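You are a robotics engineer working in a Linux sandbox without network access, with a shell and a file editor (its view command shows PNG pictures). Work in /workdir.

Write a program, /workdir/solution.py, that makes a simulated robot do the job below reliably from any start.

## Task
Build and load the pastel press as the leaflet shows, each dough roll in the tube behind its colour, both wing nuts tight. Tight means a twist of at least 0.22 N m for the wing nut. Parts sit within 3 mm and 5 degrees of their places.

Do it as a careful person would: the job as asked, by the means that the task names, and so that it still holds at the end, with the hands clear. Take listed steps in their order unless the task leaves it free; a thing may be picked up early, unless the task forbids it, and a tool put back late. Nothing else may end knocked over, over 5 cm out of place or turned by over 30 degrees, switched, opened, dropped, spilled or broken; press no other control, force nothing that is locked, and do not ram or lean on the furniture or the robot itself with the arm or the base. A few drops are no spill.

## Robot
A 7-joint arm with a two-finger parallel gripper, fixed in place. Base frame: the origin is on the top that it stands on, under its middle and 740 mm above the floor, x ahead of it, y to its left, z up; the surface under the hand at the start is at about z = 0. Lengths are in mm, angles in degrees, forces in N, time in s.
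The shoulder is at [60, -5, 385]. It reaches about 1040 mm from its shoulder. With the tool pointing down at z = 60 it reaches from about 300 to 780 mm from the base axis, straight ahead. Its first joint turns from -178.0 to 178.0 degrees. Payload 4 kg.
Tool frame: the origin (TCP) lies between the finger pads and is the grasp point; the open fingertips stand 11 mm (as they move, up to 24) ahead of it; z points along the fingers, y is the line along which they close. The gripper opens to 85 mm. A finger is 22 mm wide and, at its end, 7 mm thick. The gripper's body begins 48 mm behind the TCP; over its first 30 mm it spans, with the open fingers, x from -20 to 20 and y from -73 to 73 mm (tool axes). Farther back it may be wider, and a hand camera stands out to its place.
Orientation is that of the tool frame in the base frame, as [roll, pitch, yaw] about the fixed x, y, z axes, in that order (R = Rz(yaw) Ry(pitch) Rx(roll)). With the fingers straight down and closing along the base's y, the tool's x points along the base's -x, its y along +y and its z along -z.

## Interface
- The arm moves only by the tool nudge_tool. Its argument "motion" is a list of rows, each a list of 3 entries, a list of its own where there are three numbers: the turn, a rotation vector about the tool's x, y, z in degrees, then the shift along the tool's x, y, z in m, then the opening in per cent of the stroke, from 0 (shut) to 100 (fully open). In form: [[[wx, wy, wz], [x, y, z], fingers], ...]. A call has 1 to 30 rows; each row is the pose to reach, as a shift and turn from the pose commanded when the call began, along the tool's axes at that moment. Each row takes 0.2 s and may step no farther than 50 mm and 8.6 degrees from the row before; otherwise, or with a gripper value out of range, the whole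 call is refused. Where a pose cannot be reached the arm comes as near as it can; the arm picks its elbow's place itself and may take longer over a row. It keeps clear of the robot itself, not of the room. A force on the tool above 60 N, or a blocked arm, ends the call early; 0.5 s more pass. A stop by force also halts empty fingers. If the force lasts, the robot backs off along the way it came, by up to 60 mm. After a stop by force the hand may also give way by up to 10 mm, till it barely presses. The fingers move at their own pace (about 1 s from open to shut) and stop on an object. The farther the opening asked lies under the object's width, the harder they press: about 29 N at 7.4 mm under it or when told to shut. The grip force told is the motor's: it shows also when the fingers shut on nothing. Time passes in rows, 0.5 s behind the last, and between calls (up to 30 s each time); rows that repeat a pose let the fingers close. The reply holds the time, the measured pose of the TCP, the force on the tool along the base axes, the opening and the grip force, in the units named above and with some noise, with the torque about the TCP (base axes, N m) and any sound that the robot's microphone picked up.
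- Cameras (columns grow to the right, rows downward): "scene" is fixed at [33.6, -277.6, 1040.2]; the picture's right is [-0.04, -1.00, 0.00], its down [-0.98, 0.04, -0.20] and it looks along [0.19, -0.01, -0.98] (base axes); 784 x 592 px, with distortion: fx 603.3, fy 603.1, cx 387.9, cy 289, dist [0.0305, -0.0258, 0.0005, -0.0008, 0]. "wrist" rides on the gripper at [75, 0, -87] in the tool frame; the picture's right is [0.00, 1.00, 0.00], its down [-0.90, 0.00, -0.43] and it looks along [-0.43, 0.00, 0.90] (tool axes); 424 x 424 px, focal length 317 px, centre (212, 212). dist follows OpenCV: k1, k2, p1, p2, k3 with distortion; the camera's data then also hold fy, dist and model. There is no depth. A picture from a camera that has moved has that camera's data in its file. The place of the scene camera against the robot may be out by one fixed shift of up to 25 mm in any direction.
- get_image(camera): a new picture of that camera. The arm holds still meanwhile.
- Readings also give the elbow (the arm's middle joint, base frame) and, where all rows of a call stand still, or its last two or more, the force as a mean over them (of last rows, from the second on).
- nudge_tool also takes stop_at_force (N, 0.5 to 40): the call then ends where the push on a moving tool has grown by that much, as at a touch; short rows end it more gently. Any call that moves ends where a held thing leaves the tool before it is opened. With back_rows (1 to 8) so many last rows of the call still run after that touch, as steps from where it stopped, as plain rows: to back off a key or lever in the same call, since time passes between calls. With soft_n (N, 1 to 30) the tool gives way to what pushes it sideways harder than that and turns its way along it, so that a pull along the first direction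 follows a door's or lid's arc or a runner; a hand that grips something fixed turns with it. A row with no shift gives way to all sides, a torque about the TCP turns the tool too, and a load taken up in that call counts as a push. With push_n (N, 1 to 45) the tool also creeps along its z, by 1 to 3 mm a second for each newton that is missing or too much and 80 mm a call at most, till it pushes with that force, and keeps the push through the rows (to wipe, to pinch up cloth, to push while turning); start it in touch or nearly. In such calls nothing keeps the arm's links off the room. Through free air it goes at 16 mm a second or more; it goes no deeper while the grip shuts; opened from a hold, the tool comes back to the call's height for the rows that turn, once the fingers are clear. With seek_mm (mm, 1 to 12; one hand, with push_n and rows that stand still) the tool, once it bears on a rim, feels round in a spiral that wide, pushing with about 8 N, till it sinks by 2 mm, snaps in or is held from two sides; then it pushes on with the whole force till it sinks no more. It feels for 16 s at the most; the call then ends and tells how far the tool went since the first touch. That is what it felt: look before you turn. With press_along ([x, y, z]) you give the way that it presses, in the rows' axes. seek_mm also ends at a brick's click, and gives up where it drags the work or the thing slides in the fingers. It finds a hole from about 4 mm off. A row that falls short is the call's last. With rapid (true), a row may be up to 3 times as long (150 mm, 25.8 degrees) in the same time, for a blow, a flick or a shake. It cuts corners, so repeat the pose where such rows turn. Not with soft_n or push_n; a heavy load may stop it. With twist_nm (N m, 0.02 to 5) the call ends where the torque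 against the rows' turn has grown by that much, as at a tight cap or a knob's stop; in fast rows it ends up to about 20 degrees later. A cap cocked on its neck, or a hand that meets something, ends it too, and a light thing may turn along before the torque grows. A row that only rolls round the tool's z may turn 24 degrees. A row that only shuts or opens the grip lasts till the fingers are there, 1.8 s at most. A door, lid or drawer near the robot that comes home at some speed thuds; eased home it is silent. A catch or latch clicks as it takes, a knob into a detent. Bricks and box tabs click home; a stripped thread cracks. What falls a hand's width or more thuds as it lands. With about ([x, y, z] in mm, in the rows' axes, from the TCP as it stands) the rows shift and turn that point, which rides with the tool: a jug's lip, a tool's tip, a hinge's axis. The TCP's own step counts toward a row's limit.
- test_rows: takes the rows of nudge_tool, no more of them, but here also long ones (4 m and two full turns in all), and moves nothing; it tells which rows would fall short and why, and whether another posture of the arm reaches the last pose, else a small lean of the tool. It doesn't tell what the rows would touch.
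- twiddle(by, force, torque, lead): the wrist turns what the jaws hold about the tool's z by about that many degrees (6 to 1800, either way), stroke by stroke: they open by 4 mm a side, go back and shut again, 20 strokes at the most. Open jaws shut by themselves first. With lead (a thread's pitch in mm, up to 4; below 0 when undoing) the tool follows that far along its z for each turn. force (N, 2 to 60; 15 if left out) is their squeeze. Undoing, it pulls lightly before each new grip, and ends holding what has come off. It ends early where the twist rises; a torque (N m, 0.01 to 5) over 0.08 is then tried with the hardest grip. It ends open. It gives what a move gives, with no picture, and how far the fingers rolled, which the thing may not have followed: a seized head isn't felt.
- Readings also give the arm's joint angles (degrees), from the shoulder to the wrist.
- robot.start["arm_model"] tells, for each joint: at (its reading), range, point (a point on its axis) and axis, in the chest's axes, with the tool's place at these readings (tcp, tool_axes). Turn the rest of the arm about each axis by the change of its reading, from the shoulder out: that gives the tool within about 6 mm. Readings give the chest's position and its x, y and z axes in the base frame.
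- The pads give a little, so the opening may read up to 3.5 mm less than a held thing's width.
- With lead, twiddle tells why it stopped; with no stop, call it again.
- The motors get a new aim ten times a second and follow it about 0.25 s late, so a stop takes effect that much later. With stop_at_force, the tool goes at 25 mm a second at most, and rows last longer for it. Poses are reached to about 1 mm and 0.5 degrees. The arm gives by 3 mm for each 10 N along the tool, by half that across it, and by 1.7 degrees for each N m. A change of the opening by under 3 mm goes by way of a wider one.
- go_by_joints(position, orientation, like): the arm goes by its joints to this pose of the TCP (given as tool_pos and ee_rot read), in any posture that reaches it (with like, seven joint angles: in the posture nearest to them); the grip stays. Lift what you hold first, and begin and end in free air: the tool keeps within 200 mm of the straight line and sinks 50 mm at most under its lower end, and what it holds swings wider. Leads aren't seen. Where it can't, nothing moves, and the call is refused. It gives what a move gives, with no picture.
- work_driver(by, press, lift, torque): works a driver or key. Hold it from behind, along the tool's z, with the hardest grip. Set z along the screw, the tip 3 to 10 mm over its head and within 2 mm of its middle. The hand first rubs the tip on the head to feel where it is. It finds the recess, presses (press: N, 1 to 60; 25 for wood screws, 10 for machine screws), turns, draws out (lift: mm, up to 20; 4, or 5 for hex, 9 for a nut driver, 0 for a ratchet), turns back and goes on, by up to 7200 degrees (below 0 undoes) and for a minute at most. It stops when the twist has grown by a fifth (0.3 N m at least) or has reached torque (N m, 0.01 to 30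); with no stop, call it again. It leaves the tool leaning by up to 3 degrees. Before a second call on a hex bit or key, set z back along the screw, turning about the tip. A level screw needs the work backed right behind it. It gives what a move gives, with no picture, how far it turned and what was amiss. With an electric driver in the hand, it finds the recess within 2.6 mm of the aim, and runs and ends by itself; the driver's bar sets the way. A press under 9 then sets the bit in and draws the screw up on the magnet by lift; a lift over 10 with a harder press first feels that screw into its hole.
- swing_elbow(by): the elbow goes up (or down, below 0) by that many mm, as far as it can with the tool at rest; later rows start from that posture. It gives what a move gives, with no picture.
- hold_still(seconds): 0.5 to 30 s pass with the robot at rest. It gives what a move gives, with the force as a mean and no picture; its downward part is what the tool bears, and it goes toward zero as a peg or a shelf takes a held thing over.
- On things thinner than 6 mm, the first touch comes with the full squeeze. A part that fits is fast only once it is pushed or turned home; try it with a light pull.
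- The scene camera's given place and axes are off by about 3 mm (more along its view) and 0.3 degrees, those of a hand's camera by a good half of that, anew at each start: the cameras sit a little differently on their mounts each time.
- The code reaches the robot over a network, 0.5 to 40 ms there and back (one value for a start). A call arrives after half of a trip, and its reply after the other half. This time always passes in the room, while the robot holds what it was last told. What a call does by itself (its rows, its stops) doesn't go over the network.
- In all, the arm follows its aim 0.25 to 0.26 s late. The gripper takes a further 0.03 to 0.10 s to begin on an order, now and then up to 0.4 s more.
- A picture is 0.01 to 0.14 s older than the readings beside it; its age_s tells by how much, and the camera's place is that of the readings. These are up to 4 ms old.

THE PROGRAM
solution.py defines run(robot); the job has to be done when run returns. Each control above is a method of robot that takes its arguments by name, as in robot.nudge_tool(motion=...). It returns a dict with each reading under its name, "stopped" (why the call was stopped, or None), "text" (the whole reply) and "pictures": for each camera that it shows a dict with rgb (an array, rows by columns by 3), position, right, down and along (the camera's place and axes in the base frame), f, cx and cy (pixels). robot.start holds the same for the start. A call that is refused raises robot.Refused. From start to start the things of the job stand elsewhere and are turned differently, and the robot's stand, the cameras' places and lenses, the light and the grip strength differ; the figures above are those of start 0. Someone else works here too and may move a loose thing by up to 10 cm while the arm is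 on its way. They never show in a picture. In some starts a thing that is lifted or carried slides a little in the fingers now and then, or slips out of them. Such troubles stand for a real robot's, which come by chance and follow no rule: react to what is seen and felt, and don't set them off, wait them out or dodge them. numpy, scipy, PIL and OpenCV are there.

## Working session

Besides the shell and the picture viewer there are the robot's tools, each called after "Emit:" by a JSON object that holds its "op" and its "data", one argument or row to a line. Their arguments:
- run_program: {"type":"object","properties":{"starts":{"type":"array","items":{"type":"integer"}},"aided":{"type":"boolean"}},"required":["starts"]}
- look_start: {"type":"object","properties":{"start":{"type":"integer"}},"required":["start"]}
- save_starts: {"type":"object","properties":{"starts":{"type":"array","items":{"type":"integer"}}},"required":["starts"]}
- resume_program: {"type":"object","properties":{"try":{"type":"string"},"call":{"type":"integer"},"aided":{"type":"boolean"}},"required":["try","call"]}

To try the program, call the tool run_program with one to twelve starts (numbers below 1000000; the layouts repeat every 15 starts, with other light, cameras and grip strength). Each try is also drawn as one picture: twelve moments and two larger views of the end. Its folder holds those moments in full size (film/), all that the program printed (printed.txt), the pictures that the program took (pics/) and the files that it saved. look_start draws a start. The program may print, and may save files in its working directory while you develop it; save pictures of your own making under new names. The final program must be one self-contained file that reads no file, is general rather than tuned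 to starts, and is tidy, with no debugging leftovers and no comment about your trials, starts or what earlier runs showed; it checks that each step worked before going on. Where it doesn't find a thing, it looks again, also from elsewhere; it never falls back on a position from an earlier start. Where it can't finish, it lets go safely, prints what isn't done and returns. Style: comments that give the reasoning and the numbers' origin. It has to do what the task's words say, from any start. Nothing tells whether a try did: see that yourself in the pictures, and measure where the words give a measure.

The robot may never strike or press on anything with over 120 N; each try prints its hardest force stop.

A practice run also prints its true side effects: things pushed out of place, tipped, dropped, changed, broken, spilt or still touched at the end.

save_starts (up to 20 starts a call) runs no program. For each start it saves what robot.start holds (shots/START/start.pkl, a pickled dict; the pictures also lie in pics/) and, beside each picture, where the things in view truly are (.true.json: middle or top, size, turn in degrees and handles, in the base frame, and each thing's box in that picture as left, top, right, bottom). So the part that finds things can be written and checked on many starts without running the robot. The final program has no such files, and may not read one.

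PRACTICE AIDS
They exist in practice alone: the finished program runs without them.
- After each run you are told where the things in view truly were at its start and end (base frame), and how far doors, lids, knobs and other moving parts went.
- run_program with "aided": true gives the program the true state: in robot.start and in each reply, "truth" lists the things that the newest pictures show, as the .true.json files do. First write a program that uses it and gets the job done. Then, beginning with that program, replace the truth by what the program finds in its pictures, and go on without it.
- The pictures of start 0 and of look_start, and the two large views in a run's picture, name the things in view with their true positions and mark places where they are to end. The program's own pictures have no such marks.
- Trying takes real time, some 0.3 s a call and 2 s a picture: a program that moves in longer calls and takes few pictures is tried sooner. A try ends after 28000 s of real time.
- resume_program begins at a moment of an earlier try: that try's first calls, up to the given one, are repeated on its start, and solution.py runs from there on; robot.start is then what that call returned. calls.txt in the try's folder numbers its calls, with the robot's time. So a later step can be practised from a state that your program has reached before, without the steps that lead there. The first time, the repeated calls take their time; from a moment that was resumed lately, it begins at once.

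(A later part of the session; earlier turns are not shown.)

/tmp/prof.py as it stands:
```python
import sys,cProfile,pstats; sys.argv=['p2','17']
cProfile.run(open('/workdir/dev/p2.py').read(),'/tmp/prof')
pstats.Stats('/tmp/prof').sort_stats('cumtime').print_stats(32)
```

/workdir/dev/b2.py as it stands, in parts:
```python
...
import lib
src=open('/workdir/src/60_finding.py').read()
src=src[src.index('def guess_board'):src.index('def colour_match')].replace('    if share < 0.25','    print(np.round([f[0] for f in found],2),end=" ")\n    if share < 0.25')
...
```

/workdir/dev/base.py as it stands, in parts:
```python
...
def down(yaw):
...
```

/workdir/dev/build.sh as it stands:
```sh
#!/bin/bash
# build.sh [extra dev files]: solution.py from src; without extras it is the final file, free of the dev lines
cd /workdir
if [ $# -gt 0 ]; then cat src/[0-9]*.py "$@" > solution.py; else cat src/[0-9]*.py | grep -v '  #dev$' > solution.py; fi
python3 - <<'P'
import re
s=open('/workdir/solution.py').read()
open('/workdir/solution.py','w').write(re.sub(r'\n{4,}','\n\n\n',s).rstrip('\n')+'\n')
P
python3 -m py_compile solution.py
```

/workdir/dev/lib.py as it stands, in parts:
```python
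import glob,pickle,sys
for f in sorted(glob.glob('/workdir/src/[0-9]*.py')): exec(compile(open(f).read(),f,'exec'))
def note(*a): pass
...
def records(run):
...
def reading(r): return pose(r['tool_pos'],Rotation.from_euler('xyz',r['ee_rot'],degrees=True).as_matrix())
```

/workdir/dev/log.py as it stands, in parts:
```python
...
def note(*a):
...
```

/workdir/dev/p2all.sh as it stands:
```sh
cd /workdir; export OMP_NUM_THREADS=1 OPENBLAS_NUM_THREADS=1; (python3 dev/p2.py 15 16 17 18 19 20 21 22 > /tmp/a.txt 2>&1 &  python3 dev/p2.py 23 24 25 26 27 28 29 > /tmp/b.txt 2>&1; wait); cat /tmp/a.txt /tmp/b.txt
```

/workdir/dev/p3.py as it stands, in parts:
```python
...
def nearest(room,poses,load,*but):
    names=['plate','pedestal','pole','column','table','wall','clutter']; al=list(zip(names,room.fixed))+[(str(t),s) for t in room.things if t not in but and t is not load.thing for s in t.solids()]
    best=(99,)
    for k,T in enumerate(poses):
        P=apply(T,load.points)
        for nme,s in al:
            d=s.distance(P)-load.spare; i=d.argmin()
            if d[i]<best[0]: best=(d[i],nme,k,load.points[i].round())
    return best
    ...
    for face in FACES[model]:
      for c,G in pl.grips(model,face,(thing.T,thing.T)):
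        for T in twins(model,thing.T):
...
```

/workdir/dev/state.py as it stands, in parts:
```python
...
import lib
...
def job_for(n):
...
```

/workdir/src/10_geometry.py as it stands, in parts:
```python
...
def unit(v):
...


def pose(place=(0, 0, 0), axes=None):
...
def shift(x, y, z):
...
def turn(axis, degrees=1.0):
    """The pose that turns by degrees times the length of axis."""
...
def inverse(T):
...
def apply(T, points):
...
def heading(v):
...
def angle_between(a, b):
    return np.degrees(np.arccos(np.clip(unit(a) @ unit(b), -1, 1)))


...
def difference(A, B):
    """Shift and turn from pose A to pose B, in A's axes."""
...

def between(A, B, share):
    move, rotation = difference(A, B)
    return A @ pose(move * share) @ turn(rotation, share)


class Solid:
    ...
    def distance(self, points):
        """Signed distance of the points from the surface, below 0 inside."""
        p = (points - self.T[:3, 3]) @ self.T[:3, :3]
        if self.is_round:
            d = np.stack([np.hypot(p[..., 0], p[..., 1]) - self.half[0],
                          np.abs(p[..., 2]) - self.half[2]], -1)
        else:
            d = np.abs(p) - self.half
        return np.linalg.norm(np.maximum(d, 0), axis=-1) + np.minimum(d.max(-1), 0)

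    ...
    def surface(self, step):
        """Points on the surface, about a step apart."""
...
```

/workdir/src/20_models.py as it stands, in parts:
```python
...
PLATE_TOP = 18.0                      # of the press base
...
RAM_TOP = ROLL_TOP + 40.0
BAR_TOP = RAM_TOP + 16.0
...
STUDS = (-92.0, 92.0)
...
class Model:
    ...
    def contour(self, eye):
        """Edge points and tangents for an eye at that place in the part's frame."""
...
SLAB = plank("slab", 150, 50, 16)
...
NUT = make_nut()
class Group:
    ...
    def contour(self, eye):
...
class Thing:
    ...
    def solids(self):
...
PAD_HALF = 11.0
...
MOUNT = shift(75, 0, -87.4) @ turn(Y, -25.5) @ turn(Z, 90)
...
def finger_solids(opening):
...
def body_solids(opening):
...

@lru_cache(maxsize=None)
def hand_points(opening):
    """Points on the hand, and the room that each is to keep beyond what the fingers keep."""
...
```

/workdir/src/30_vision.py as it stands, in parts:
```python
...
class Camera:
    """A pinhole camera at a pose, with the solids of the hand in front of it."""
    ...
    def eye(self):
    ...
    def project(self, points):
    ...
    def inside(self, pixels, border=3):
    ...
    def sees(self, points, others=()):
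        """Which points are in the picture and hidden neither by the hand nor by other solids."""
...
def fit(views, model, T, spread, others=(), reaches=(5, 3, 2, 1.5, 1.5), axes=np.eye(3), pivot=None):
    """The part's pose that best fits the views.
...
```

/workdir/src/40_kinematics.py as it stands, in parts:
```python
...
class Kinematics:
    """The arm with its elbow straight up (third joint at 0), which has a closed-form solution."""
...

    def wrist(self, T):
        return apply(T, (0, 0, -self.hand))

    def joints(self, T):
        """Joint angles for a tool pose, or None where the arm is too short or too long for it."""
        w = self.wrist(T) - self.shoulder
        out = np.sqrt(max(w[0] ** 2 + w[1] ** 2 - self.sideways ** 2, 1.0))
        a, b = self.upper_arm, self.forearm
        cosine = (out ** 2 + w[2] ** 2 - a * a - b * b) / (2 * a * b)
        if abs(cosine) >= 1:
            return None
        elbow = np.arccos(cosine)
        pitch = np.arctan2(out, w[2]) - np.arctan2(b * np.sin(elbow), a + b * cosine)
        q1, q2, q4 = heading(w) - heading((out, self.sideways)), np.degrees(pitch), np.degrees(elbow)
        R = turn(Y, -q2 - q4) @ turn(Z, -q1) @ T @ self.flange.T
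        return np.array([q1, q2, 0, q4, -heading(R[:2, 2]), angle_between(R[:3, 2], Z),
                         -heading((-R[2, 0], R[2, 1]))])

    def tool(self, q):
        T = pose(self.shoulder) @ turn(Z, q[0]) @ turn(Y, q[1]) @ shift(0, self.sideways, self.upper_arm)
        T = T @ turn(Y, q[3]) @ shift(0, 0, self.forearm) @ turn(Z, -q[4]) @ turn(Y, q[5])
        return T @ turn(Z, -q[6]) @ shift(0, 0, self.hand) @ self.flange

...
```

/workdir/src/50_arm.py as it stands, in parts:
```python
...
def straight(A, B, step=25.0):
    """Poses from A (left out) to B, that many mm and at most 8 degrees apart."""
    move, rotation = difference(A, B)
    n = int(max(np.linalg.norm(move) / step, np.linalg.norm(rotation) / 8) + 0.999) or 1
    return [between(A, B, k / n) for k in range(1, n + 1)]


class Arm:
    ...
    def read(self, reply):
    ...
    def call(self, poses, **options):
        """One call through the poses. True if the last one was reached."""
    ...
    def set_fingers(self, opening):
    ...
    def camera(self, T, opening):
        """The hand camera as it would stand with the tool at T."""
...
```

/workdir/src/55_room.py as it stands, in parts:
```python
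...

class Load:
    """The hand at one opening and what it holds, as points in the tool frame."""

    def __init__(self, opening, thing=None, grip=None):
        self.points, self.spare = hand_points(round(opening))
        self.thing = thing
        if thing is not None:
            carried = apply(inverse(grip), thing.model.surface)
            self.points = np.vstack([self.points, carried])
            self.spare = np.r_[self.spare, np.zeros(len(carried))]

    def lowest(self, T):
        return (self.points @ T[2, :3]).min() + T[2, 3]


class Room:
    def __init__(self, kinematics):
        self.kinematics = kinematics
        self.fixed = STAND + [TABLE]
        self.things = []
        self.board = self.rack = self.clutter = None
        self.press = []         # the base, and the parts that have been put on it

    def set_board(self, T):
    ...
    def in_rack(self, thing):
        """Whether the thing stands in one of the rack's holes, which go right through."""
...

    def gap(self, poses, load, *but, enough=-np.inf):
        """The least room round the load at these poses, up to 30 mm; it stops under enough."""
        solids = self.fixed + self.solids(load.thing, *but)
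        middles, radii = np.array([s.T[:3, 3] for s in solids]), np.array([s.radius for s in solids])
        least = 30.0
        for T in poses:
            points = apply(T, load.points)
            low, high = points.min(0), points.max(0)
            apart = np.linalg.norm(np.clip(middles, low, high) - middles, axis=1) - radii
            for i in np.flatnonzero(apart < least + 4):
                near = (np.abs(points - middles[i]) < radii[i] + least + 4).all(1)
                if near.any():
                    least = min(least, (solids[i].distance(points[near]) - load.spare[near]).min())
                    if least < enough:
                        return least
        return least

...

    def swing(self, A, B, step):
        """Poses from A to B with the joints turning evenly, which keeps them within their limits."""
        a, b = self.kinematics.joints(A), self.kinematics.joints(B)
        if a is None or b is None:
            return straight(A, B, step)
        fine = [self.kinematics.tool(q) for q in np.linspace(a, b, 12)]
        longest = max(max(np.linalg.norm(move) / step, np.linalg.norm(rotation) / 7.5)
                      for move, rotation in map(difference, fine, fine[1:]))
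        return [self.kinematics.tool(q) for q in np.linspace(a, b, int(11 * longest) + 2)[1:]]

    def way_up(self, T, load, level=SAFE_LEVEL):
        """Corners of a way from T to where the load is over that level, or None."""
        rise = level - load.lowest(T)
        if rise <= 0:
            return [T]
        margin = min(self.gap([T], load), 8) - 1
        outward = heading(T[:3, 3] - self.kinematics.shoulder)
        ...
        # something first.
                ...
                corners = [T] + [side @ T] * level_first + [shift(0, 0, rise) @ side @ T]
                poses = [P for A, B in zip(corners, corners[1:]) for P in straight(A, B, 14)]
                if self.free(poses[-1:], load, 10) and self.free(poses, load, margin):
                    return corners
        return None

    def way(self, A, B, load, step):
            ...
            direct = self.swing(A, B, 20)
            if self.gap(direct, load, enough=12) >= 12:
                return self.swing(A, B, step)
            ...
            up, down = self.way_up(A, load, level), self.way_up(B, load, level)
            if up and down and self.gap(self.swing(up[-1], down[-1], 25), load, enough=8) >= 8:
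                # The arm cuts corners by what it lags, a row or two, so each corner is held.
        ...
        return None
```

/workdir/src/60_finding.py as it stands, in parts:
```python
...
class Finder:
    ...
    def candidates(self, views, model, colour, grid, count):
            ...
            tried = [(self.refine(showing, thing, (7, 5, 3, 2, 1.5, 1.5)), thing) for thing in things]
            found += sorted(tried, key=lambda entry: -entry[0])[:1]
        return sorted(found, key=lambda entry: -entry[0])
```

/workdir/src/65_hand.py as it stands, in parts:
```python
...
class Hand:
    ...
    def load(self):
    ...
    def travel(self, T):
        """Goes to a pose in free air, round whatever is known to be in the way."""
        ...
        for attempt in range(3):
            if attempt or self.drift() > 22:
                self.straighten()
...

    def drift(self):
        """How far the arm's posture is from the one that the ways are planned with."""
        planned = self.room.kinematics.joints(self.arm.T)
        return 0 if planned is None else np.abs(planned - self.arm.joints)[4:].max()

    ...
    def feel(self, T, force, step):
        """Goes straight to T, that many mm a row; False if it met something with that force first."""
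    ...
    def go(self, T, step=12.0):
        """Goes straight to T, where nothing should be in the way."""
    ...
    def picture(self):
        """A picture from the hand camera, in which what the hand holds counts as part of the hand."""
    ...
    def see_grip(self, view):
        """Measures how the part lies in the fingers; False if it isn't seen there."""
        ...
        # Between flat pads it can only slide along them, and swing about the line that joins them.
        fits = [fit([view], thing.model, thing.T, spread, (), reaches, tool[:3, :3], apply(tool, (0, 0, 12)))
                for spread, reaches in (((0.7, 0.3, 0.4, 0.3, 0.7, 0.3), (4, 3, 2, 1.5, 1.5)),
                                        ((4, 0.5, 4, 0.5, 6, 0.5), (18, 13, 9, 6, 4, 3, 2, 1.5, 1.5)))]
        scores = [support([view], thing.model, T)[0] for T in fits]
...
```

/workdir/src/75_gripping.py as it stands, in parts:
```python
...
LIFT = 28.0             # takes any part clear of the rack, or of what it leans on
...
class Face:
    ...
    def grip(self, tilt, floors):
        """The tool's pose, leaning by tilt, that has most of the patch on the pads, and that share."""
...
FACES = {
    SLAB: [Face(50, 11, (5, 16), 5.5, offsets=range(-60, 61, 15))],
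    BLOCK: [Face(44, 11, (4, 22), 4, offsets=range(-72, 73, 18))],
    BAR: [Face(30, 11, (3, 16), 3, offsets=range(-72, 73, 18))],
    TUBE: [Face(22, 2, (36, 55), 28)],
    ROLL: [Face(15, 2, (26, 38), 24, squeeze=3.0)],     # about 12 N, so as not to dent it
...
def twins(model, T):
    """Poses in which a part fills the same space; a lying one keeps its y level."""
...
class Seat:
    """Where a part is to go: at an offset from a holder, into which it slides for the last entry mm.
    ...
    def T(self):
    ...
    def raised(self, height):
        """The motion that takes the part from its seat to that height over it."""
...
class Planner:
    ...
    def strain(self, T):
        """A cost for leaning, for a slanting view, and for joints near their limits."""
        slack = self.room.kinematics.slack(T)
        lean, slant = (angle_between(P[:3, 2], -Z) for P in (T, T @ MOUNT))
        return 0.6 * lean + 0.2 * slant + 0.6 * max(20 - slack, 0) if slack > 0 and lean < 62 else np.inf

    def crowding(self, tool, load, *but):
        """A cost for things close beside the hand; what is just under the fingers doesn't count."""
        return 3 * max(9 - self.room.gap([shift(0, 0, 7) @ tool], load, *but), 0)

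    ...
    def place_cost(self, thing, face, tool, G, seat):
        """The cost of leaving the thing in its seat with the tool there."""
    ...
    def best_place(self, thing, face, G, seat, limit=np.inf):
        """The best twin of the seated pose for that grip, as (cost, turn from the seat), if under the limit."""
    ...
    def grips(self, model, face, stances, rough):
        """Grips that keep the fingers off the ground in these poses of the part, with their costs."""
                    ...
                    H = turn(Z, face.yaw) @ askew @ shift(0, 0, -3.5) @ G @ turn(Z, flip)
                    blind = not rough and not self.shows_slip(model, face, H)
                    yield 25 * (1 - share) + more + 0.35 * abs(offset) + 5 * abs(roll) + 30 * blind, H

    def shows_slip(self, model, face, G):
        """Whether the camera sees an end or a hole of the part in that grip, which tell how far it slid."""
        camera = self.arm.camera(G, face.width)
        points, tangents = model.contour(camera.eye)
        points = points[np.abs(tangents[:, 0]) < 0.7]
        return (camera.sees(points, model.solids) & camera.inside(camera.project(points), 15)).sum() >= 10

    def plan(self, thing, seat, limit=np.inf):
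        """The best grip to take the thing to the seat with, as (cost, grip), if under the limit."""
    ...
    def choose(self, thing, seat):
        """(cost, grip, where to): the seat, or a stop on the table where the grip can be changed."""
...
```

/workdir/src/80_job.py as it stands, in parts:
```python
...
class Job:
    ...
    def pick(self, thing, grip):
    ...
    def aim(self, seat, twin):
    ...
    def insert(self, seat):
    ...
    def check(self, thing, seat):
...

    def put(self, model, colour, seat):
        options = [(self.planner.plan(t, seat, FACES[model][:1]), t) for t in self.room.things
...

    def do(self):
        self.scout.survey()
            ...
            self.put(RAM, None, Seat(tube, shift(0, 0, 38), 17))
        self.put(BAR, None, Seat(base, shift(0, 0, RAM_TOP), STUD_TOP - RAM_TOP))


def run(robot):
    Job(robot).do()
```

```bash
cd /workdir; python3 - <<'E'
p='src/10_geometry.py'; s=open(p).read()
s=s.replace('''    return np.degrees(np.arccos(np.clip(unit(a) @ unit(b), -1, 1)))''','''    return math.degrees(math.acos(max(-1, min(a @ b / math.sqrt((a @ a) * (b @ b)), 1))))''')
s=s.replace('''        if self.is_round:
            d = np.stack([np.hypot(p[..., 0], p[..., 1]) - self.half[0],
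                          np.abs(p[..., 2]) - self.half[2]], -1)
        else:
            d = np.abs(p) - self.half
        return np.linalg.norm(np.maximum(d, 0), axis=-1) + np.minimum(d.max(-1), 0)''','''        x, y, z = (np.abs(p[..., i]) for i in range(3))
        beyond = [np.hypot(x, y) - self.half[0]] if self.is_round else [x - self.half[0], y - self.half[1]]
        beyond = np.array(beyond + [z - self.half[2]])
        return np.sqrt(np.square(np.maximum(beyond, 0)).sum(0)) + np.minimum(beyond.max(0), 0)''')
s=s.replace('''def between(A, B, share):
    move, rotation = difference(A, B)
''','''def between(A, B, share):
    move, rotation = difference(A, B)
''')
open(p,'w').write(s)
p='src/50_arm.py'; s=open(p).read()
s=s.replace('''    return [between(A, B, k / n) for k in range(1, n + 1)]''','''    return [A @ pose(move * k / n) @ turn(rotation, k / n) for k in range(1, n + 1)]''')
open(p,'w').write(s)
p='src/40_kinematics.py'; s=open(p).read()
a=s.index('    def wrist('); b=s.index('    def tool(')
s=s[:a]+'''    def joints(self, T):
        """Joint angles for a tool pose, or None where the arm is too short or too long for it."""
        x, y, z = (T[:3, 3] - self.hand * T[:3, 2] - self.shoulder).tolist()
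        out = math.sqrt(max(x * x + y * y - self.sideways ** 2, 1.0))
        a, b = self.upper_arm, self.forearm
        cosine = (out * out + z * z - a * a - b * b) / (2 * a * b)
        if abs(cosine) >= 1:
            return None
        elbow = math.acos(cosine)
        pitch = math.atan2(out, z) - math.atan2(b * math.sin(elbow), a + b * cosine)
        bearing = math.atan2(y, x) - math.atan2(self.sideways, out)
        c, s, C, S = math.cos(bearing), math.sin(bearing), math.cos(pitch + elbow), math.sin(pitch + elbow)
        # The hand's axes as seen from the forearm give the three angles of the wrist.
        R = (np.array([[C * c, C * s, -S], [-s, c, 0], [S * c, S * s, C]]) @ T[:3, :3] @ self.flange[:3, :3].T).tolist()
        return np.degrees([bearing, pitch, 0, elbow, -math.atan2(R[1][2], R[0][2]),
                           math.atan2(math.hypot(R[0][2], R[1][2]), R[2][2]), -math.atan2(R[2][1], -R[2][0])])

'''+s[b:]
open(p,'w').write(s)
p='src/55_room.py'; s=open(p).read()
a=s.index('class Load'); b=s.index('class Room')
s=s[:a]+'''def clustered(points, spare):
    """The points and their spare room in bunches of 12 neighbours, with a ball round each bunch."""
    bunches, pending = [], [np.arange(len(points))]
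    while pending:
        members = pending.pop()
        if len(members) <= 12:
            bunches.append(np.resize(members, 12))
        else:
            order = members[np.argsort(points[members, np.ptp(points[members], axis=0).argmax()])]
            pending += np.split(order, [12 * -(-len(order) // 24)])
    points, spare = points[bunches], spare[bunches]
    middles = points.mean(1)
    return points, spare, middles, (np.linalg.norm(points - middles[:, None], axis=2) + spare).max(1)


@lru_cache(maxsize=None)
def hand_bunches(opening):
    fingers = np.vstack([s.surface(4.5) for s in finger_solids(opening)])
    body = np.vstack([s.surface(10.0 if s.half[2] < 50 else 25.0) for s in body_solids(opening)])
    # The body's measures are less sure than the fingers', and its points lie farther apart: 4 mm spare.
    return clustered(np.vstack([fingers, body]), np.r_[np.zeros(len(fingers)), np.full(len(body), 4.0)])


@lru_cache(maxsize=None)
def part_bunches(model):
    return clustered(model.surface, np.zeros(len(model.surface)))


class Load:
    """The hand at one opening and what it holds, as bunches of points in the tool frame."""

    def __init__(self, opening, thing=None, grip=None):
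        self.thing, bunches = thing, hand_bunches(round(opening))
        if thing is not None:
            points, spare, middles, radii = part_bunches(thing.model)
            carried = apply(inverse(grip), points), spare, apply(inverse(grip), middles), radii
            bunches = map(np.concatenate, zip(bunches, carried))
        self.points, self.spare, self.middles, self.radii = bunches

    def lowest(self, T):
        return (self.points.reshape(-1, 3) @ T[2, :3]).min() + T[2, 3]


'''+s[b:]
a=s.index('    def gap('); b=s.index('    def swing(')
s=s[:a]+'''    def gaps(self, poses, load, but, reach):
        """The room between the load at these poses and each solid that comes within reach of it."""
        poses = np.array(poses)
        axes, places = poses[:, :3, :3].transpose(0, 2, 1), poses[:, None, :3, 3]
        middles = load.middles @ axes + places
        flat = np.ascontiguousarray(middles.reshape(-1, 3).T)
        low, high, radii = flat.min(1), flat.max(1), np.tile(load.radii, len(poses))
        for solid in self.fixed + self.solids(load.thing, *but):
            middle = solid.T[:3, 3]
            outside = np.maximum(np.maximum(low - middle, middle - high), 0)
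            if math.sqrt(outside @ outside) < solid.radius + reach + 30:
                i, k = np.divmod(np.flatnonzero(solid.distance(flat.T) - radii < reach), len(load.radii))
                if len(i):
                    points = load.points[k] @ axes[i] + places[i]
                    yield (solid.distance(points.reshape(-1, 3)) - load.spare[k].ravel()).min()

    def gap(self, T, load, *but):
        """The room round the load, up to 10 mm."""
        return min([10, *self.gaps([T], load, but, 10)])

    def clear(self, poses, load, margin, *but):
        return all(gap >= margin for gap in self.gaps(poses, load, but, margin))

    def free(self, poses, load, margin, *but):
        return all(self.kinematics.slack(T) > 0 for T in poses) and self.clear(poses, load, margin, *but)

'''+s[b:]
s=s.replace("margin = min(self.gap([T], load), 8) - 1","margin = min(self.gap(T, load), 8) - 1")
s=s.replace("if self.gap(direct, load, enough=12) >= 12:","if self.clear(direct, load, 12):")
s=s.replace("self.gap(self.swing(up[-1], down[-1], 25), load, enough=8) >= 8:","self.clear(self.swing(up[-1], down[-1], 25), load, 8):")
s=s.replace('''                poses = [P for A, B in zip(corners, corners[1:]) for P in straight(A, B, 14)]
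                if self.free(poses[-1:], load, 10) and self.free(poses, load, margin):
                    return corners''','''                if self.free(corners[-1:], load, 10) and all(self.free(straight(A, B, 14), load, margin)
                                                             for A, B in zip(corners, corners[1:])):
                    return corners''')
open(p,'w').write(s)
p='src/20_models.py'; s=open(p).read()
s=s[:s.index('@lru_cache(maxsize=None)\ndef hand_points')]
open(p,'w').write(s)
p='src/75_gripping.py'; s=open(p).read()
s=s.replace("self.room.gap([shift(0, 0, 7) @ tool], load, *but)","self.room.gap(shift(0, 0, 7) @ tool, load, *but)")
s=s.replace('''        slack = self.room.kinematics.slack(T)
        lean, slant = (angle_between(P[:3, 2], -Z) for P in (T, T @ MOUNT))
        return 0.6 * lean + 0.2 * slant + 0.6 * max(20 - slack, 0) if slack > 0 and lean < 62 else np.inf''','''        lean = angle_between(T[:3, 2], -Z)
        slack = self.room.kinematics.slack(T) if lean < 62 else 0
        if slack <= 0:
            return np.inf
        return 0.6 * lean + 0.2 * angle_between(T[:3, :3] @ MOUNT[:3, 2], -Z) + 0.6 * max(20 - slack, 0)''')
s=s.replace('''        camera = self.arm.camera(G, face.width)
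        points, tangents = model.contour(camera.eye)
        points = points[np.abs(tangents[:, 0]) < 0.7]
        return (camera.sees(points, model.solids) & camera.inside(camera.project(points), 15)).sum() >= 10''','''        camera = Camera(G @ MOUNT, self.arm.lens.focal, self.arm.lens.centre, self.arm.lens.size)
        points = model.points[(np.abs(model.tangents[:, 0]) < 0.7) & (model.points[:, 2] > model.size[2] - 1)]
        # The fingers and the palm hide what lies beyond the grip.
        ahead = apply(inverse(G), points)[:, 0] > -PAD_HALF
        return model.radius < 40 or (ahead & camera.inside(camera.project(points), 15)).sum() >= 8''')
s=s.replace("self.shows_slip(model, face, H)","self.shows_slip(model, H)").replace("def shows_slip(self, model, face, G)","def shows_slip(self, model, G)")
open(p,'w').write(s)
p='dev/p3.py'; s=open(p).read()
s=s.replace("P=apply(T,load.points)","P=apply(T,load.points.reshape(-1,3))").replace("-load.spare;","-load.spare.ravel();").replace("load.points[i].round()","load.points.reshape(-1,3)[i].round()").replace("(thing.T,thing.T))","(thing.T,thing.T),True)")
open(p,'w').write(s)
E
OMP_NUM_THREADS=1 timeout 500 python3 /tmp/prof.py | cut -c1-420 | grep -v '^$' | sed 's#/workdir/src/##' | cut -c1-400 | head -22
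```

```text
17: sla>120/26°(9s) 52/8° blo71/16°(7s) tub31/10° tub29/10° tub25/0° tub21/0° rol27/10° rol25/0° rol21/0° rol18/0° ram27/10° ram45/10° ram21/0° ram37/10° bar>95/20°(7s) 38/0° win29/0° win>63/8° 25/0° 38s
Mon Dec 21 17:54:53 2026    /tmp/prof
         6975707 function calls (6873986 primitive calls) in 41.577 seconds
   Ordered by: cumulative time
   List reduced from 2745 to 32 due to restriction <32>
   ncalls  tottime  percall  cumtime  percall filename:lineno(function)
    546/1    0.016    0.000   41.581   41.581 {built-in method builtins.exec}
       17    0.002    0.000   38.094    2.241 <string>:5(put)
       20    0.004    0.000   38.092    1.905 75_gripping.py:257(choose)
       46    0.157    0.003   27.443    0.597 75_gripping.py:179(plan)
        4    0.006    0.002   22.346    5.587 75_gripping.py:242(detour)
      996    0.021    0.000   15.322    0.015 75_gripping.py:93(remembered)
      514    0.041    0.000   12.682    0.025 75_gripping.py:111(pick_cost)
     4294    3.378    0.001   11.825    0.003 55_room.py:109(gaps)
11163/7471    0.039    0.000   10.681    0.001 {built-in method builtins.all}
       19    0.718    0.038   10.638    0.560 75_gripping.py:208(spots)
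     3683    0.041    0.000    9.704    0.003 55_room.py:132(free)
      606    0.082    0.000    8.875    0.015 55_room.py:145(way_up)
     2318    0.017    0.000    8.720    0.004 55_room.py:129(clear)
     3090    0.020    0.000    8.675    0.003 55_room.py:130(<genexpr>)
     4128    3.777    0.001    6.511    0.002 55_room.py:82(levels)
    12234    0.728    0.000    5.879    0.000 75_gripping.py:146(grips)
```

```bash
cd /workdir; timeout 560 bash dev/p2all.sh | sed 's/ tub[^ ]*//g; s/ rol[0-9][^ ]*//g'
```

```text
15: [slab FAIL] blo110/24°(8s) ram39/10° ram38/10° ram48/10° ram39/10° bar83/16°(3s) win>74/0° 41/0° win>78/8° 38/0° 74s
16: sla>94/20°(4s) 41/8° blo70/16°(10s) ram44/10° ram28/10° ram20/0° ram22/0° bar69/16°(4s) win>72/8° 34/0° win25/0° 28s
17: sla>120/26°(7s) 52/8° blo71/16°(6s) ram27/10° ram45/10° ram21/0° ram37/10° bar>95/20°(6s) 38/0° win29/0° win>63/8° 25/0° 32s
18: sla>85/12°(4s) 44/0° blo>85/15°(14s) 36/0° ram18/0° ram27/10° ram18/0° ram14/0° bar69/16°(4s) win>70/8° 32/0° win24/0° 33s
19: [slab FAIL] blo79/16°(5s) ram27/10° ram28/10° ram29/10° ram31/10° bar69/18°(3s) win25/0° win>74/8° 35/0° 61s
20: sla>93/24°(11s) 40/8° blo68/16°(5s) ram30/10° ram26/10° ram>133/60°(6s) >77/37° 25/10° ram22/0° bar75/17°(4s) win>80/8° 42/0° win21/0° 37s
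21: sla>111/19°(8s) 56/16° blo>97/16°(8s) 48/8° ram27/10° ram27/10° ram>76/53° 26/10° ram27/10° bar66/16°(4s) win30/0° win>65/0° 32/0° 31s
22: sla>85/16°(5s) 41/8° blo>88/17°(6s) 36/0° ram28/10° ram24/10° ram20/0° ram>72/52° 22/0° bar69/17°(4s) win29/0° win26/0° 29s
23: sla28/8° blo25/8° [roll FAIL] ram54/20° ram21/0° ram22/10° ram26/10° bar27/0° win27/0° win19/0° 8s
24: sla44/8° blo32/1° rol>58/20°(3s) 15/0° rol>63/20° 19/0° ram13/0° ram23/0° ram23/0° ram>107/17°(17s) >72/37° 20/0° bar39/1° win18/0° win21/0° 33s
25: sla>101/15°(8s) 55/16° blo>102/16°(7s) 53/8° ram25/10° ram25/10° ram31/10° ram>136/60°(13s) >79/44° 28/10° bar64/16°(4s) win32/0° win31/0° 42s
26: sla>106/24°(6s) 53/16° blo>89/16°(7s) 43/8° ram29/10° ram27/10° ram24/10° ram24/10° bar79/15°(4s) win25/0° win>65/8° 27/0° 26s
27: [slab FAIL] blo180/48°(5s) ram40/10° ram35/10° ram33/10° ram33/10° bar66/16°(4s) [wing nut FAIL] win45/0° 58s
28: [slab FAIL] blo99/25°(7s) ram30/10° ram31/10° ram29/10° ram29/0° bar>91/8°(4s) 36/0° win33/0° win>68/8° 30/0° 67s
29: [slab FAIL] blo82/22°(9s) ram33/10° ram37/10° ram30/10° ram29/10° bar69/15°(4s) win>82/16° 41/0° win>65/0° 31/0° 54s
```

```bash
cd /workdir; cat > dev/p4.py <<'E'
import sys; sys.path.insert(0,'/workdir/dev')
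from state import *
exec(open('dev/p3.py').read().split('for a in sys')[0].split('from collections')[1].split('\n',1)[1])
from collections import Counter
for n in range(15,30):
    job=job_for(n); room=job.room; pl=job.planner; base=room.press[0]; sh=room.kinematics.shoulder
    thing=next(t for t in room.things if t.model is SLAB); seat=Seat(base,shift(0,0,PLATE_TOP),4); face=FACES[SLAB][0]
    v=base.T[:3,3]-sh; C=Counter(); near={}
    for c,G in pl.grips(SLAB,face,(seat.T,),False):
        for T in twins(SLAB,seat.T):
            tool=T@G
            if pl.strain(tool)==np.inf: C['reach']+=1; continue
            d=[seat.raised(h)@tool for h in np.linspace(0,32,6)]; r=[tool@shift(0,0,-b) for b in (0,10,24,45)]
            if min(room.kinematics.slack(P) for P in d+r)<=0: C['reach2']+=1; continue
            g=nearest(room,d,Load(50),thing)
            if g[0]>=0.8: g=nearest(room,r,Load(59),thing)
            if g[0]<0.8: C[g[1]]+=1
            elif pl.place_cost(thing,face,tool,G,seat)==np.inf: C['up']+=1
            else: C['ok']+=1; near.setdefault('ok',[]).append((round(c),round(pl.strain(tool)),round(angle_between(tool[:3,2],-Z))))
    print(n,'r %.0f'%np.hypot(*v[:2]),'axis vs radial %.0f'%((heading(base.T[:3,0])-heading(v)+90)%180-90),'studs r',[round(np.hypot(*(apply(base.T,(x,0,0))-sh)[:2])) for x in STUDS],dict(C),sorted(near.get('ok',[]),key=lambda e:e[0]+e[1])[:2])
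print(room.kinematics.hand,room.kinematics.upper_arm,room.kinematics.forearm,room.kinematics.sideways,sh)
E
OMP_NUM_THREADS=1 python3 dev/p4.py
```

```text
15 r 234 axis vs radial -89 studs r [250, 253] {'reach2': 50, 'reach': 163, 'base': 73, 'up': 2} []
16 r 353 axis vs radial -29 studs r [276, 435] {'reach': 188, 'ok': 16, 'base': 83, 'ram': 1} [(6, 18, 8), (18, 15, 0)]
17 r 356 axis vs radial -29 studs r [280, 438] {'reach': 188, 'ok': 16, 'base': 84} [(6, 18, 8), (18, 15, 0)]
18 r 455 axis vs radial -22 studs r [371, 541] {'reach': 143, 'reach2': 9, 'ok': 33, 'base': 103} [(6, 18, 9), (18, 7, 1)]
19 r 301 axis vs radial 69 studs r [345, 282] {'base': 103, 'reach': 156, 'reach2': 29} []
20 r 340 axis vs radial 23 studs r [258, 427] {'reach': 205, 'ok': 9, 'base': 74} [(6, 16, 6), (17, 17, 6)]
21 r 334 axis vs radial 74 studs r [369, 321] {'reach': 161, 'base': 123, 'ok': 4} [(14, 19, 15), (19, 20, 15)]
22 r 361 axis vs radial -37 studs r [293, 438] {'reach': 162, 'base': 104, 'ok': 22} [(6, 15, 9), (17, 15, 9)]
23 r 472 axis vs radial -65 studs r [441, 517] {'base': 228, 'reach': 9, 'ok': 50, 'clutter': 1} [(6, 8, 5), (6, 16, 11)]
24 r 476 axis vs radial 19 studs r [564, 390] {'reach': 155, 'ok': 31, 'base': 98, 'reach2': 4} [(18, 5, 0), (6, 19, 8)]
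25 r 335 axis vs radial 71 studs r [374, 317] {'reach2': 1, 'reach': 156, 'base': 125, 'ok': 5, 'clutter': 1} [(14, 19, 13), (19, 19, 13)]
26 r 313 axis vs radial 64 studs r [284, 363] {'reach': 125, 'base': 133, 'reach2': 22, 'ok': 8} [(14, 18, 15), (19, 19, 15)]
27 r 252 axis vs radial 35 studs r [184, 332] {'reach': 246, 'base': 42} []
28 r 305 axis vs radial 74 studs r [293, 342] {'reach': 164, 'reach2': 28, 'base': 96} []
29 r 259 axis vs radial 63 studs r [231, 312] {'reach': 194, 'base': 80, 'reach2': 14} []
309.4999957285902 420.7464810091223 314.38124794413716 1.1768311545049257 [ 60.1   0.1 384.8]
```

```bash
cd /workdir; cat > dev/j1.py <<'E'
import sys; sys.path.insert(0,'/workdir/dev')
from lib import *
np.set_printoptions(precision=0,suppress=True,linewidth=200)
for n,name,kw,r in records(sys.argv[1]):
    if n==0: K=Kinematics(r['arm_model'],np.array(r['chest position']))
    if 'joint angles' in r: print(n,name[:5],np.array(r['tool_pos']),np.array(r['joint angles']),K.joints(reading(r)),np.array(r['elbow']))
E
python3 dev/j1.py 010
```

```text
0 start [ 494. -226.  306.] [ -10.   31.   28.   87.  -15.   66. -139.] [ -28.   29.    0.   86.   -0.   64. -152.] [274. -44. 744.]
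1 nudge [ 495. -226.  306.] [-18.  30.  15.  86.  -8.  65. -90.] [-28.  29.   0.  86.  -0.  65. -97.] [254. -68. 750.]
2 nudge [ 654. -239.  278.] [ -9.  39.   8.  80.  19.  44. -58.] [-13.  39.   0.  80.  26.  46. -63.] [323. -48. 709.]
4 nudge [441. -29. 280.] [ 28.  16.  16. 122.  32.  40. -97.] [  15.   16.    0.  122.   38.   42. -103.] [164.  50. 790.]
6 nudge [230. 185. 278.] [  70.   15.   -1.  123.   22.   61. -145.] [  71.   15.    0.  123.   22.   61. -145.] [102.  97. 792.]
8 nudge [ 314. -166.  279.] [  19.    8.   30.  134.   34.   40. -106.] [  -8.    8.    0.  133.   39.   43. -112.] [120.  14. 802.]
10 nudge [ 528. -378.  277.] [-15.  39.  21.  84.  12.  47. -67.] [-28.  38.   0.  83.  30.  50. -80.] [314. -78. 710.]
12 nudge [386. -68. 256.] [  34.   12.   28.  135.   38.   29. -100.] [  10.   12.    0.  134.   47.   33. -110.] [142.  47. 796.]
14 nudge [433.  -8. 232.] [ 12.  23.  -2. 118.  29.  43.  -2.] [ 14.  23.   0. 118.  28.  42.  -1.] [225.  30. 769.]
16 nudge [ 432. -205.  218.] [-64.  51. -23.  87. -17.  73.  75.] [-51.  48.   0.  87. -31.  79.  88.] [ 195. -295.  653.]
18 nudge [ 619. -542.  278.] [-46.  55.   3.  48. -13.  53.  23.] [-47.  55.   0.  48.  -9.  53.  21.] [ 292. -252.  627.]
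20 nudge [ 780. -360.  269.] [-29.  55.   2.  53. -17.  41.   7.] [-30.  55.   0.  53. -14.  41.   6.] [ 356. -174.  629.]
22 nudge [ 592. -106.  279.] [-40.  32. -26.  99. -10.  35.  57.] [-23.  29.   0. 100. -32.  40.  76.] [ 224. -145.  746.]
24 nudge [389.  96. 279.] [-49.  15. -52. 131. -22.  28.  78.] [ -5.   9.   0. 132. -43.  36.  99.] [124. -84. 789.]
26 nudge [176. 348. 278.] [  8.  34. -61. 114.   5.  46.  83.] [ 50.  20.   0. 115. -32.  54. 120.] [286.  24. 736.]
28 go_by [176. 347. 279.] [ 48.  20.  -3. 115. -30.  53. 119.] [ 50.  20.   0. 115. -31.  54. 120.] [161. 101. 778.]
29 nudge [ 117. -155.  278.] [-49.   6.  62. 138. -24.  62. 158.] [-105.    5.    0.  137.  -21.   59.  149.] [ 86. -45. 800.]
31 nudge [ 324. -353.  278.] [-31.  28.  54. 114. -58.  60. 117.] [-70.  21.   0. 113. -36.  43.  96.] [ 228. -111.  751.]
```

```bash
cd /workdir; python3 - <<'E'
p='src/40_kinematics.py'; s=open(p).read()
a=s.index('    def joints(')
s=s[:a]+'''    def joints(self, T):
        """Joint angles for a tool pose, or None where the arm is too short or too long for it."""
        shape = self.shape(T)
        if shape is None:
            return None
        bearing, pitch, elbow, ahead, aside, twist = shape
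        fifth, sixth = self.wrist(ahead, aside)
        return np.array([bearing, pitch, 0, elbow, fifth, sixth, twist - fifth])

    @staticmethod
    def wrist(ahead, aside):
        """The fifth and sixth joints for a bend of the wrist."""
        way, bend = heading((ahead, aside)), math.hypot(ahead, aside)
        if abs(way) > 115:
            way, bend = way - math.copysign(180, way), -bend
        # A slight bend to the side is made by swinging the elbow, not by whirling the fifth joint.
        return way * min(abs(bend) / 20, 1), bend

    def shape(self, T):
        """The angles of shoulder and elbow, the wrist's bend ahead and aside, and its twist.

        Unlike the joints, these change smoothly where the wrist is straight.
        """
        x, y, z = (T[:3, 3] - self.hand * T[:3, 2] - self.shoulder).tolist()
        out = math.sqrt(max(x * x + y * y - self.sideways ** 2, 1.0))
        a, b = self.upper_arm, self.forearm
        cosine = (out * out + z * z - a * a - b * b) / (2 * a * b)
        if abs(cosine) >= 1:
            return None
        elbow = math.acos(cosine)
        pitch = math.atan2(out, z) - math.atan2(b * math.sin(elbow), a + b * cosine)
        bearing = math.atan2(y, x) - math.atan2(self.sideways, out)
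        c, s, C, S = math.cos(bearing), math.sin(bearing), math.cos(pitch + elbow), math.sin(pitch + elbow)
        forearm = np.array([[C * c, C * s, -S], [-s, c, 0], [S * c, S * s, C]])
        R = (forearm @ T[:3, :3] @ self.flange[:3, :3].T).tolist()
        sine = math.hypot(R[0][2], R[1][2]) + 1e-9
        scale = heading((R[2][2], sine)) / sine
        ahead, aside = R[0][2] * scale, -R[1][2] * scale
        fifth = self.wrist(ahead, aside)[0]
        last = (heading((R[0][0] + R[1][1], R[0][1] - R[1][0])) - fifth + 180) % 360 - 180
        return [math.degrees(bearing), math.degrees(pitch), math.degrees(elbow), ahead, aside, fifth + last]

    def tool(self, shape):
        bearing, pitch, elbow, ahead, aside, twist = shape
        T = pose(self.shoulder) @ turn(Z, bearing) @ turn(Y, pitch) @ shift(0, self.sideways, self.upper_arm)
        T = T @ turn(Y, elbow) @ shift(0, 0, self.forearm) @ turn((aside, ahead, 0))
        return T @ turn(Z, -twist) @ shift(0, 0, self.hand) @ self.flange

    def slack(self, T):
        """Degrees left to the nearest joint limit or to a straight elbow; below 0 if none."""
        q = self.joints(T)
        if q is None:
            return -90.0
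        # Near full stretch 20 degrees of the elbow are only 11 mm; a folded one gives 5 mm a degree.
        return min(150 - abs(q[0]), q[3] - 20, 3 * (self.range[3, 1] - 2 - q[3]),
                   self.range[5, 1] - 6 - abs(q[5]), self.range[6, 1] - 8 - abs(q[6]))


'''
open(p,'w').write(s)
p='src/55_room.py'; s=open(p).read()
s=s.replace("a, b = self.kinematics.joints(A), self.kinematics.joints(B)","a, b = self.kinematics.shape(A), self.kinematics.shape(B)")
open(p,'w').write(s)
p='src/65_hand.py'; s=open(p).read()
s=s.replace("return 0 if planned is None else np.abs(planned - self.arm.joints)[4:].max()","return 0 if planned is None else (np.abs(planned - self.arm.joints) * (0, 0, 0.55, 0, 0.55, 0, 1)).max()")
s=s.replace("self.drift() > 22","self.drift() > 25")
open(p,'w').write(s)
E
python3 dev/j1.py 010 | head -5; python3 - <<'E'
import sys; sys.path.insert(0,'/workdir/dev')
from lib import *
r=next(records('010'))[3]; K=Kinematics(r['arm_model'],np.array(r['chest position'])); e=0
rng=np.random.default_rng(0)
for i in range(500):
    T=pose((rng.uniform(200,600),rng.uniform(-300,300),rng.uniform(30,300)))@turn(rng.normal(size=3)*20)@turn(Z,rng.uniform(0,360))@turn(X,180)
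    s=K.shape(T)
    if s: e=max(e,np.abs(K.tool(s)-T).max())
print(e)
E
OMP_NUM_THREADS=1 python3 dev/p4.py | cut -c1-200
```

```text
0 start [ 494. -226.  306.] [ -10.   31.   28.   87.  -15.   66. -139.] [ -28.   29.    0.   86.   -0.   64. -152.] [274. -44. 744.]
1 nudge [ 495. -226.  306.] [-18.  30.  15.  86.  -8.  65. -90.] [-28.  29.   0.  86.  -0.  65. -97.] [254. -68. 750.]
2 nudge [ 654. -239.  278.] [ -9.  39.   8.  80.  19.  44. -58.] [-13.  39.   0.  80.  26.  46. -63.] [323. -48. 709.]
4 nudge [441. -29. 280.] [ 28.  16.  16. 122.  32.  40. -97.] [  15.   16.    0.  122.   38.   42. -103.] [164.  50. 790.]
6 nudge [230. 185. 278.] [  70.   15.   -1.  123.   22.   61. -145.] [  71.   15.    0.  123.   22.   61. -145.] [102.  97. 792.]
6.26628207101021e-07
15 r 234 axis vs radial -89 studs r [250, 253] {'reach2': 52, 'reach': 159, 'base': 75, 'up': 2} []
16 r 353 axis vs radial -29 studs r [276, 435] {'reach': 106, 'reach2': 13, 'ok': 41, 'base': 127, 'ram': 1} [(6, 8, 8), (18, 5, 0)]
17 r 356 axis vs radial -29 studs r [280, 438] {'reach': 106, 'reach2': 13, 'ok': 41, 'base': 128} [(6, 8, 8), (18, 5, 0)]
18 r 455 axis vs radial -22 studs r [371, 541] {'reach': 63, 'base': 152, 'reach2': 28, 'ok': 45} [(6, 8, 7), (6, 18, 9)]
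19 r 301 axis vs radial 69 studs r [345, 282] {'base': 182, 'reach': 41, 'reach2': 29, 'ok': 36} [(6, 8, 7), (6, 10, 9)]
20 r 340 axis vs radial 23 studs r [258, 427] {'reach': 137, 'ok': 36, 'reach2': 5, 'base': 110} [(6, 9, 10), (6, 16, 6)]
21 r 334 axis vs radial 74 studs r [369, 321] {'reach': 62, 'base': 188, 'ok': 38} [(6, 8, 7), (6, 9, 9)]
22 r 361 axis vs radial -37 studs r [293, 438] {'reach': 54, 'reach2': 32, 'base': 155, 'ok': 47} [(6, 8, 7), (6, 15, 9)]
23 r 472 axis vs radial -65 studs r [441, 517] {'base': 228, 'reach': 9, 'ok': 50, 'clutter': 1} [(6, 7, 5), (6, 9, 11)]
24 r 476 axis vs radial 19 studs r [564, 390] {'base': 144, 'reach': 85, 'reach2': 18, 'ok': 41} [(6, 8, 8), (18, 5, 0)]
25 r 335 axis vs radial 71 studs r [374, 317] {'reach2': 1, 'reach': 58, 'base': 191, 'ok': 37, 'clutter': 1} [(6, 7, 5), (6, 9, 11)]
26 r 313 axis vs radial 64 studs r [284, 363] {'reach': 31, 'base': 196, 'reach2': 22, 'ok': 39} [(6, 8, 7), (6, 9, 9)]
27 r 252 axis vs radial 35 studs r [184, 332] {'reach': 197, 'reach2': 2, 'base': 78, 'ok': 11} [(6, 14, 6), (18, 9, 2)]
28 r 305 axis vs radial 74 studs r [293, 342] {'reach': 55, 'reach2': 21, 'base': 176, 'ok': 36} [(6, 8, 7), (6, 9, 9)]
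29 r 259 axis vs radial 63 studs r [231, 312] {'reach': 113, 'base': 131, 'reach2': 18, 'ok': 26} [(6, 9, 7), (18, 7, 2)]
309.4999957285902 420.7464810091223 314.38124794413716 1.1768311545049257 [ 60.1   0.1 384.8]
```

```bash
cd /workdir; python3 - <<'E'
p='src/60_finding.py'; s=open(p).read()
s=s.replace('''            found += sorted(tried, key=lambda entry: -entry[0])[:1]
''','''            score, thing = max(tried, key=lambda entry: entry[0])
            # A chance likeness seldom falls on one of the rack's holes.
            found.append((score * (1.4 if self.room.in_rack(thing) else 1), thing))
''')
open(p,'w').write(s)
p='src/65_hand.py'; s=open(p).read()
s=s.replace('''        fits = [fit(''','''        # One that was taken askew may also have turned to lie flat against them.
        roll = 0.5 + abs(angle_between(thing.T[:3, 2], tool[:3, 1]) - 90)
        fits = [fit(''').replace("((4, 0.5, 4, 0.5, 6, 0.5)","((4, 0.5, 4, roll, 6, roll)")
open(p,'w').write(s)
p='src/80_job.py'; s=open(p).read()
a=s.index('    def put(')
s=s[:a]+'''    def set_down(self, stop):
        arm, hand, thing = self.arm, self.hand, self.hand.held
        cost, twin = self.planner.best_place(thing, self.face, hand.grip, stop)
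        hand.travel(stop.raised(LIFT) @ stop.T @ twin @ hand.grip)
        hand.see_grip(hand.picture())
        home = stop.T @ twin @ hand.grip
        hand.go(stop.raised(8) @ home)
        hand.feel(stop.raised(-4) @ home, 2.5, 1)
        note('set down', np.r_[difference(stop.T @ twin, arm.T @ inverse(hand.grip))], arm.force)  #dev
        arm.set_fingers(self.face.width + 9)
        hand.held, thing.T = None, stop.T @ twin
        hand.go(arm.aim @ shift(0, 0, -45))

    def fetch(self, model, colour, seat):
        things = [t for t in self.room.things if t.model is model and t.colour == colour and t not in self.room.press]
        self.planner.memory = {}
        thing = min(things, key=lambda t: self.planner.plan(t, seat)[0])
        for _ in range(4):
            cost, grip, stop = self.planner.choose(thing, seat)
            note('--', thing, cost, stop is seat, grip and grip.G[:3, 2:].T)  #dev
            self.pick(thing, grip)
            if stop is seat:
                return thing
            self.set_down(stop)

    def put(self, model, colour, seat):
        thing = self.fetch(model, colour, seat)
        self.insert(seat)
        self.check(thing, seat)
        return thing

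    def nut(self, x):
        arm, hand, base = self.arm, self.hand, self.room.press[0]
        seat = Seat(base, shift(x, 0, BAR_TOP), 12, 12)
        seat.offset = seat.offset @ turn(Z, 95 - self.room.kinematics.joints(seat.T @ turn(Y, 180))[6])
        nut = self.fetch(NUT, None, seat)
        self.aim(seat, np.eye(4))
        home = seat.T @ hand.grip
        hand.go(seat.raised(16) @ home)
        hand.feel(seat.raised(5) @ home, 3, 1)
        for k in range(24):
            note('nut', k, np.r_[difference(seat.T, arm.T @ inverse(hand.grip))], arm.force, arm.torque, arm.joints, arm.opening)  #dev
            start = arm.aim
            arm.call([start @ turn(Z, a) for a in range(15, 181, 15)] + [start @ turn(Z, 180)] * 2, push_n=4, twist_nm=0.15)
            note('turned', arm.stopped, np.r_[difference(start, arm.T)], arm.force, arm.torque, arm.opening)  #dev
            arm.aim, arm.axes = arm.T, arm.T[:3, :3]
            if arm.stopped:
                break
            arm.set_fingers(58)
            z = difference(start, arm.T)[0][2]
            note('opened', np.r_[difference(start, arm.T)], arm.force)  #dev
            arm.aim, arm.axes = arm.T, arm.T[:3, :3]
            arm.call([start @ shift(0, 0, z) @ turn(Z, a) for a in np.arange(157.5, -1, -22.5)] + [start @ shift(0, 0, z)] * 2)
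            arm.set_fingers(10)
        for k in range(3):
            start = arm.aim
            arm.call([start @ turn(Z, a) for a in range(2, 50, 2)], twist_nm=0.15)
            note('tight', arm.stopped, np.r_[difference(start, arm.T)], arm.force, arm.torque, arm.opening)  #dev
            if arm.torque[2] > 0.3 or arm.torque[2] < -0.3:
                break
        arm.set_fingers(58)
        hand.held = None
        nut.T = arm.T @ inverse(hand.grip)
        self.room.press.append(nut)
        hand.go(arm.aim @ shift(0, 0, -45))
        self.check(nut, seat)

'''+s[s.index('    def do(self)'):]
s=s.replace('''STUD_TOP - RAM_TOP))
''','''STUD_TOP - RAM_TOP))
        for x in STUDS:
            self.nut(x)
''')
open(p,'w').write(s)
E
bash dev/build.sh dev/log.py
```

```text
(no output)
```

Emit:
{"op": "run_program", "data": {
  "starts": [8],
  "aided": true
}}

```text
start 8: the program ran to its end; ended at 90 s after 27 calls; force stops 0; side effects: pp slab is still touched; picture: runs/011_start8/film.png
truly, at the start (base frame, mm): pastel press base middle [520.0, -91.0, 74.0], turned -77.0 degrees; plaster slab middle [700.0, -182.0, 16.0], turned 180.0 degrees; mould block middle [705.0, -262.0, 19.0], turned 180.0 degrees; pressure bar middle [700.0, -332.0, 16.0], turned 180.0 degrees; mould tube middle [273.0, -300.0, 36.0], turned 180.0 degrees; yellow dough roll middle [169.0, -184.0, 27.0], turned 180.0 degrees; ram middle [308.0, -261.0, 28.0], turned -15.0 degrees; mould tube middle [221.0, -300.0, 36.0], turned 180.0 degrees; blue dough roll middle [273.0, -184.0, 27.0], turned 180.0 degrees; ram middle [261.0, -391.0, 20.0], turned 42.0 degrees; mould tube middle [169.0, -300.0, 36.0], turned 180.0 degrees; brown dough roll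 middle [117.0, -184.0, 27.0], turned 180.0 degrees; ram middle [73.0, -249.0, 28.0], turned -130.0 degrees; mould tube middle [117.0, -300.0, 36.0], turned 180.0 degrees; white dough roll middle [221.0, -184.0, 27.0], turned 180.0 degrees; ram middle [309.0, -348.0, 28.0], turned 48.0 degrees
truly, at the end (base frame, mm): pastel press base middle [520.0, -91.0, 74.0], turned -77.0 degrees; plaster slab middle [701.0, -181.0, 43.0], turned -180.0 degrees; mould block middle [705.0, -262.0, 19.0], turned 180.0 degrees; pressure bar middle [700.0, -332.0, 16.0], turned 180.0 degrees; mould tube middle [273.0, -300.0, 36.0], turned 180.0 degrees; ram middle [308.0, -261.0, 28.0], turned -15.0 degrees; mould tube middle [221.0, -300.0, 36.0], turned 180.0 degrees; ram middle [261.0, -391.0, 20.0], turned 42.0 degrees; mould tube middle [169.0, -300.0, 36.0], turned 180.0 degrees; brown dough roll middle [117.0, -184.0, 27.0], turned 180.0 degrees; ram middle [73.0, -249.0, 28.0], turned -130.0 degrees; mould tube middle [117.0, -300.0, 36.0], turned 180.0 degrees; ram middle [309.0, -348.0, 28.0], turned 48.0 degrees; wing nut middle [372.0, -325.0, 20.0], turned 151.0 degrees; press board middle [450.0, -262.0, 9.0], turned 180.0 degrees; yellow painting shirt middle [1085.0, -72.0, 24.0]
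(0, 0, PLATE_TOP), 4))
    ~~~~~~~~^^^^^^^^^^^^^^^^^^^^^^^^^^^^^^^^^^^^^^^^^^^^^^^^^^^
  File "solution.py", line 1947, in put
    self.insert(seat)
    ~~~~~~~~~~~^^^^^^
  File "solution.py", line 1891, in insert
    self.aim(seat, twin)
    ~~~~~~~~^^^^^^^^^^^^
  File "solution.py", line 1870, in aim
    for x, y, z in [(0, 0, 0)] + [(x, y, 15) for x in (0, 30) for y in (-55, 55)] * (hand.held.model.radius > 40):
                                 ~~~~~~~~~~~~~~~~~~~~~~~~~~~~~~~~~~~~~~~~~~~~~~~~~^~~~~~~~~~~~~~~~~~~~~~~~~~~~~~~
TypeError: can't multiply sequence by non-int of type 'numpy.bool'
```

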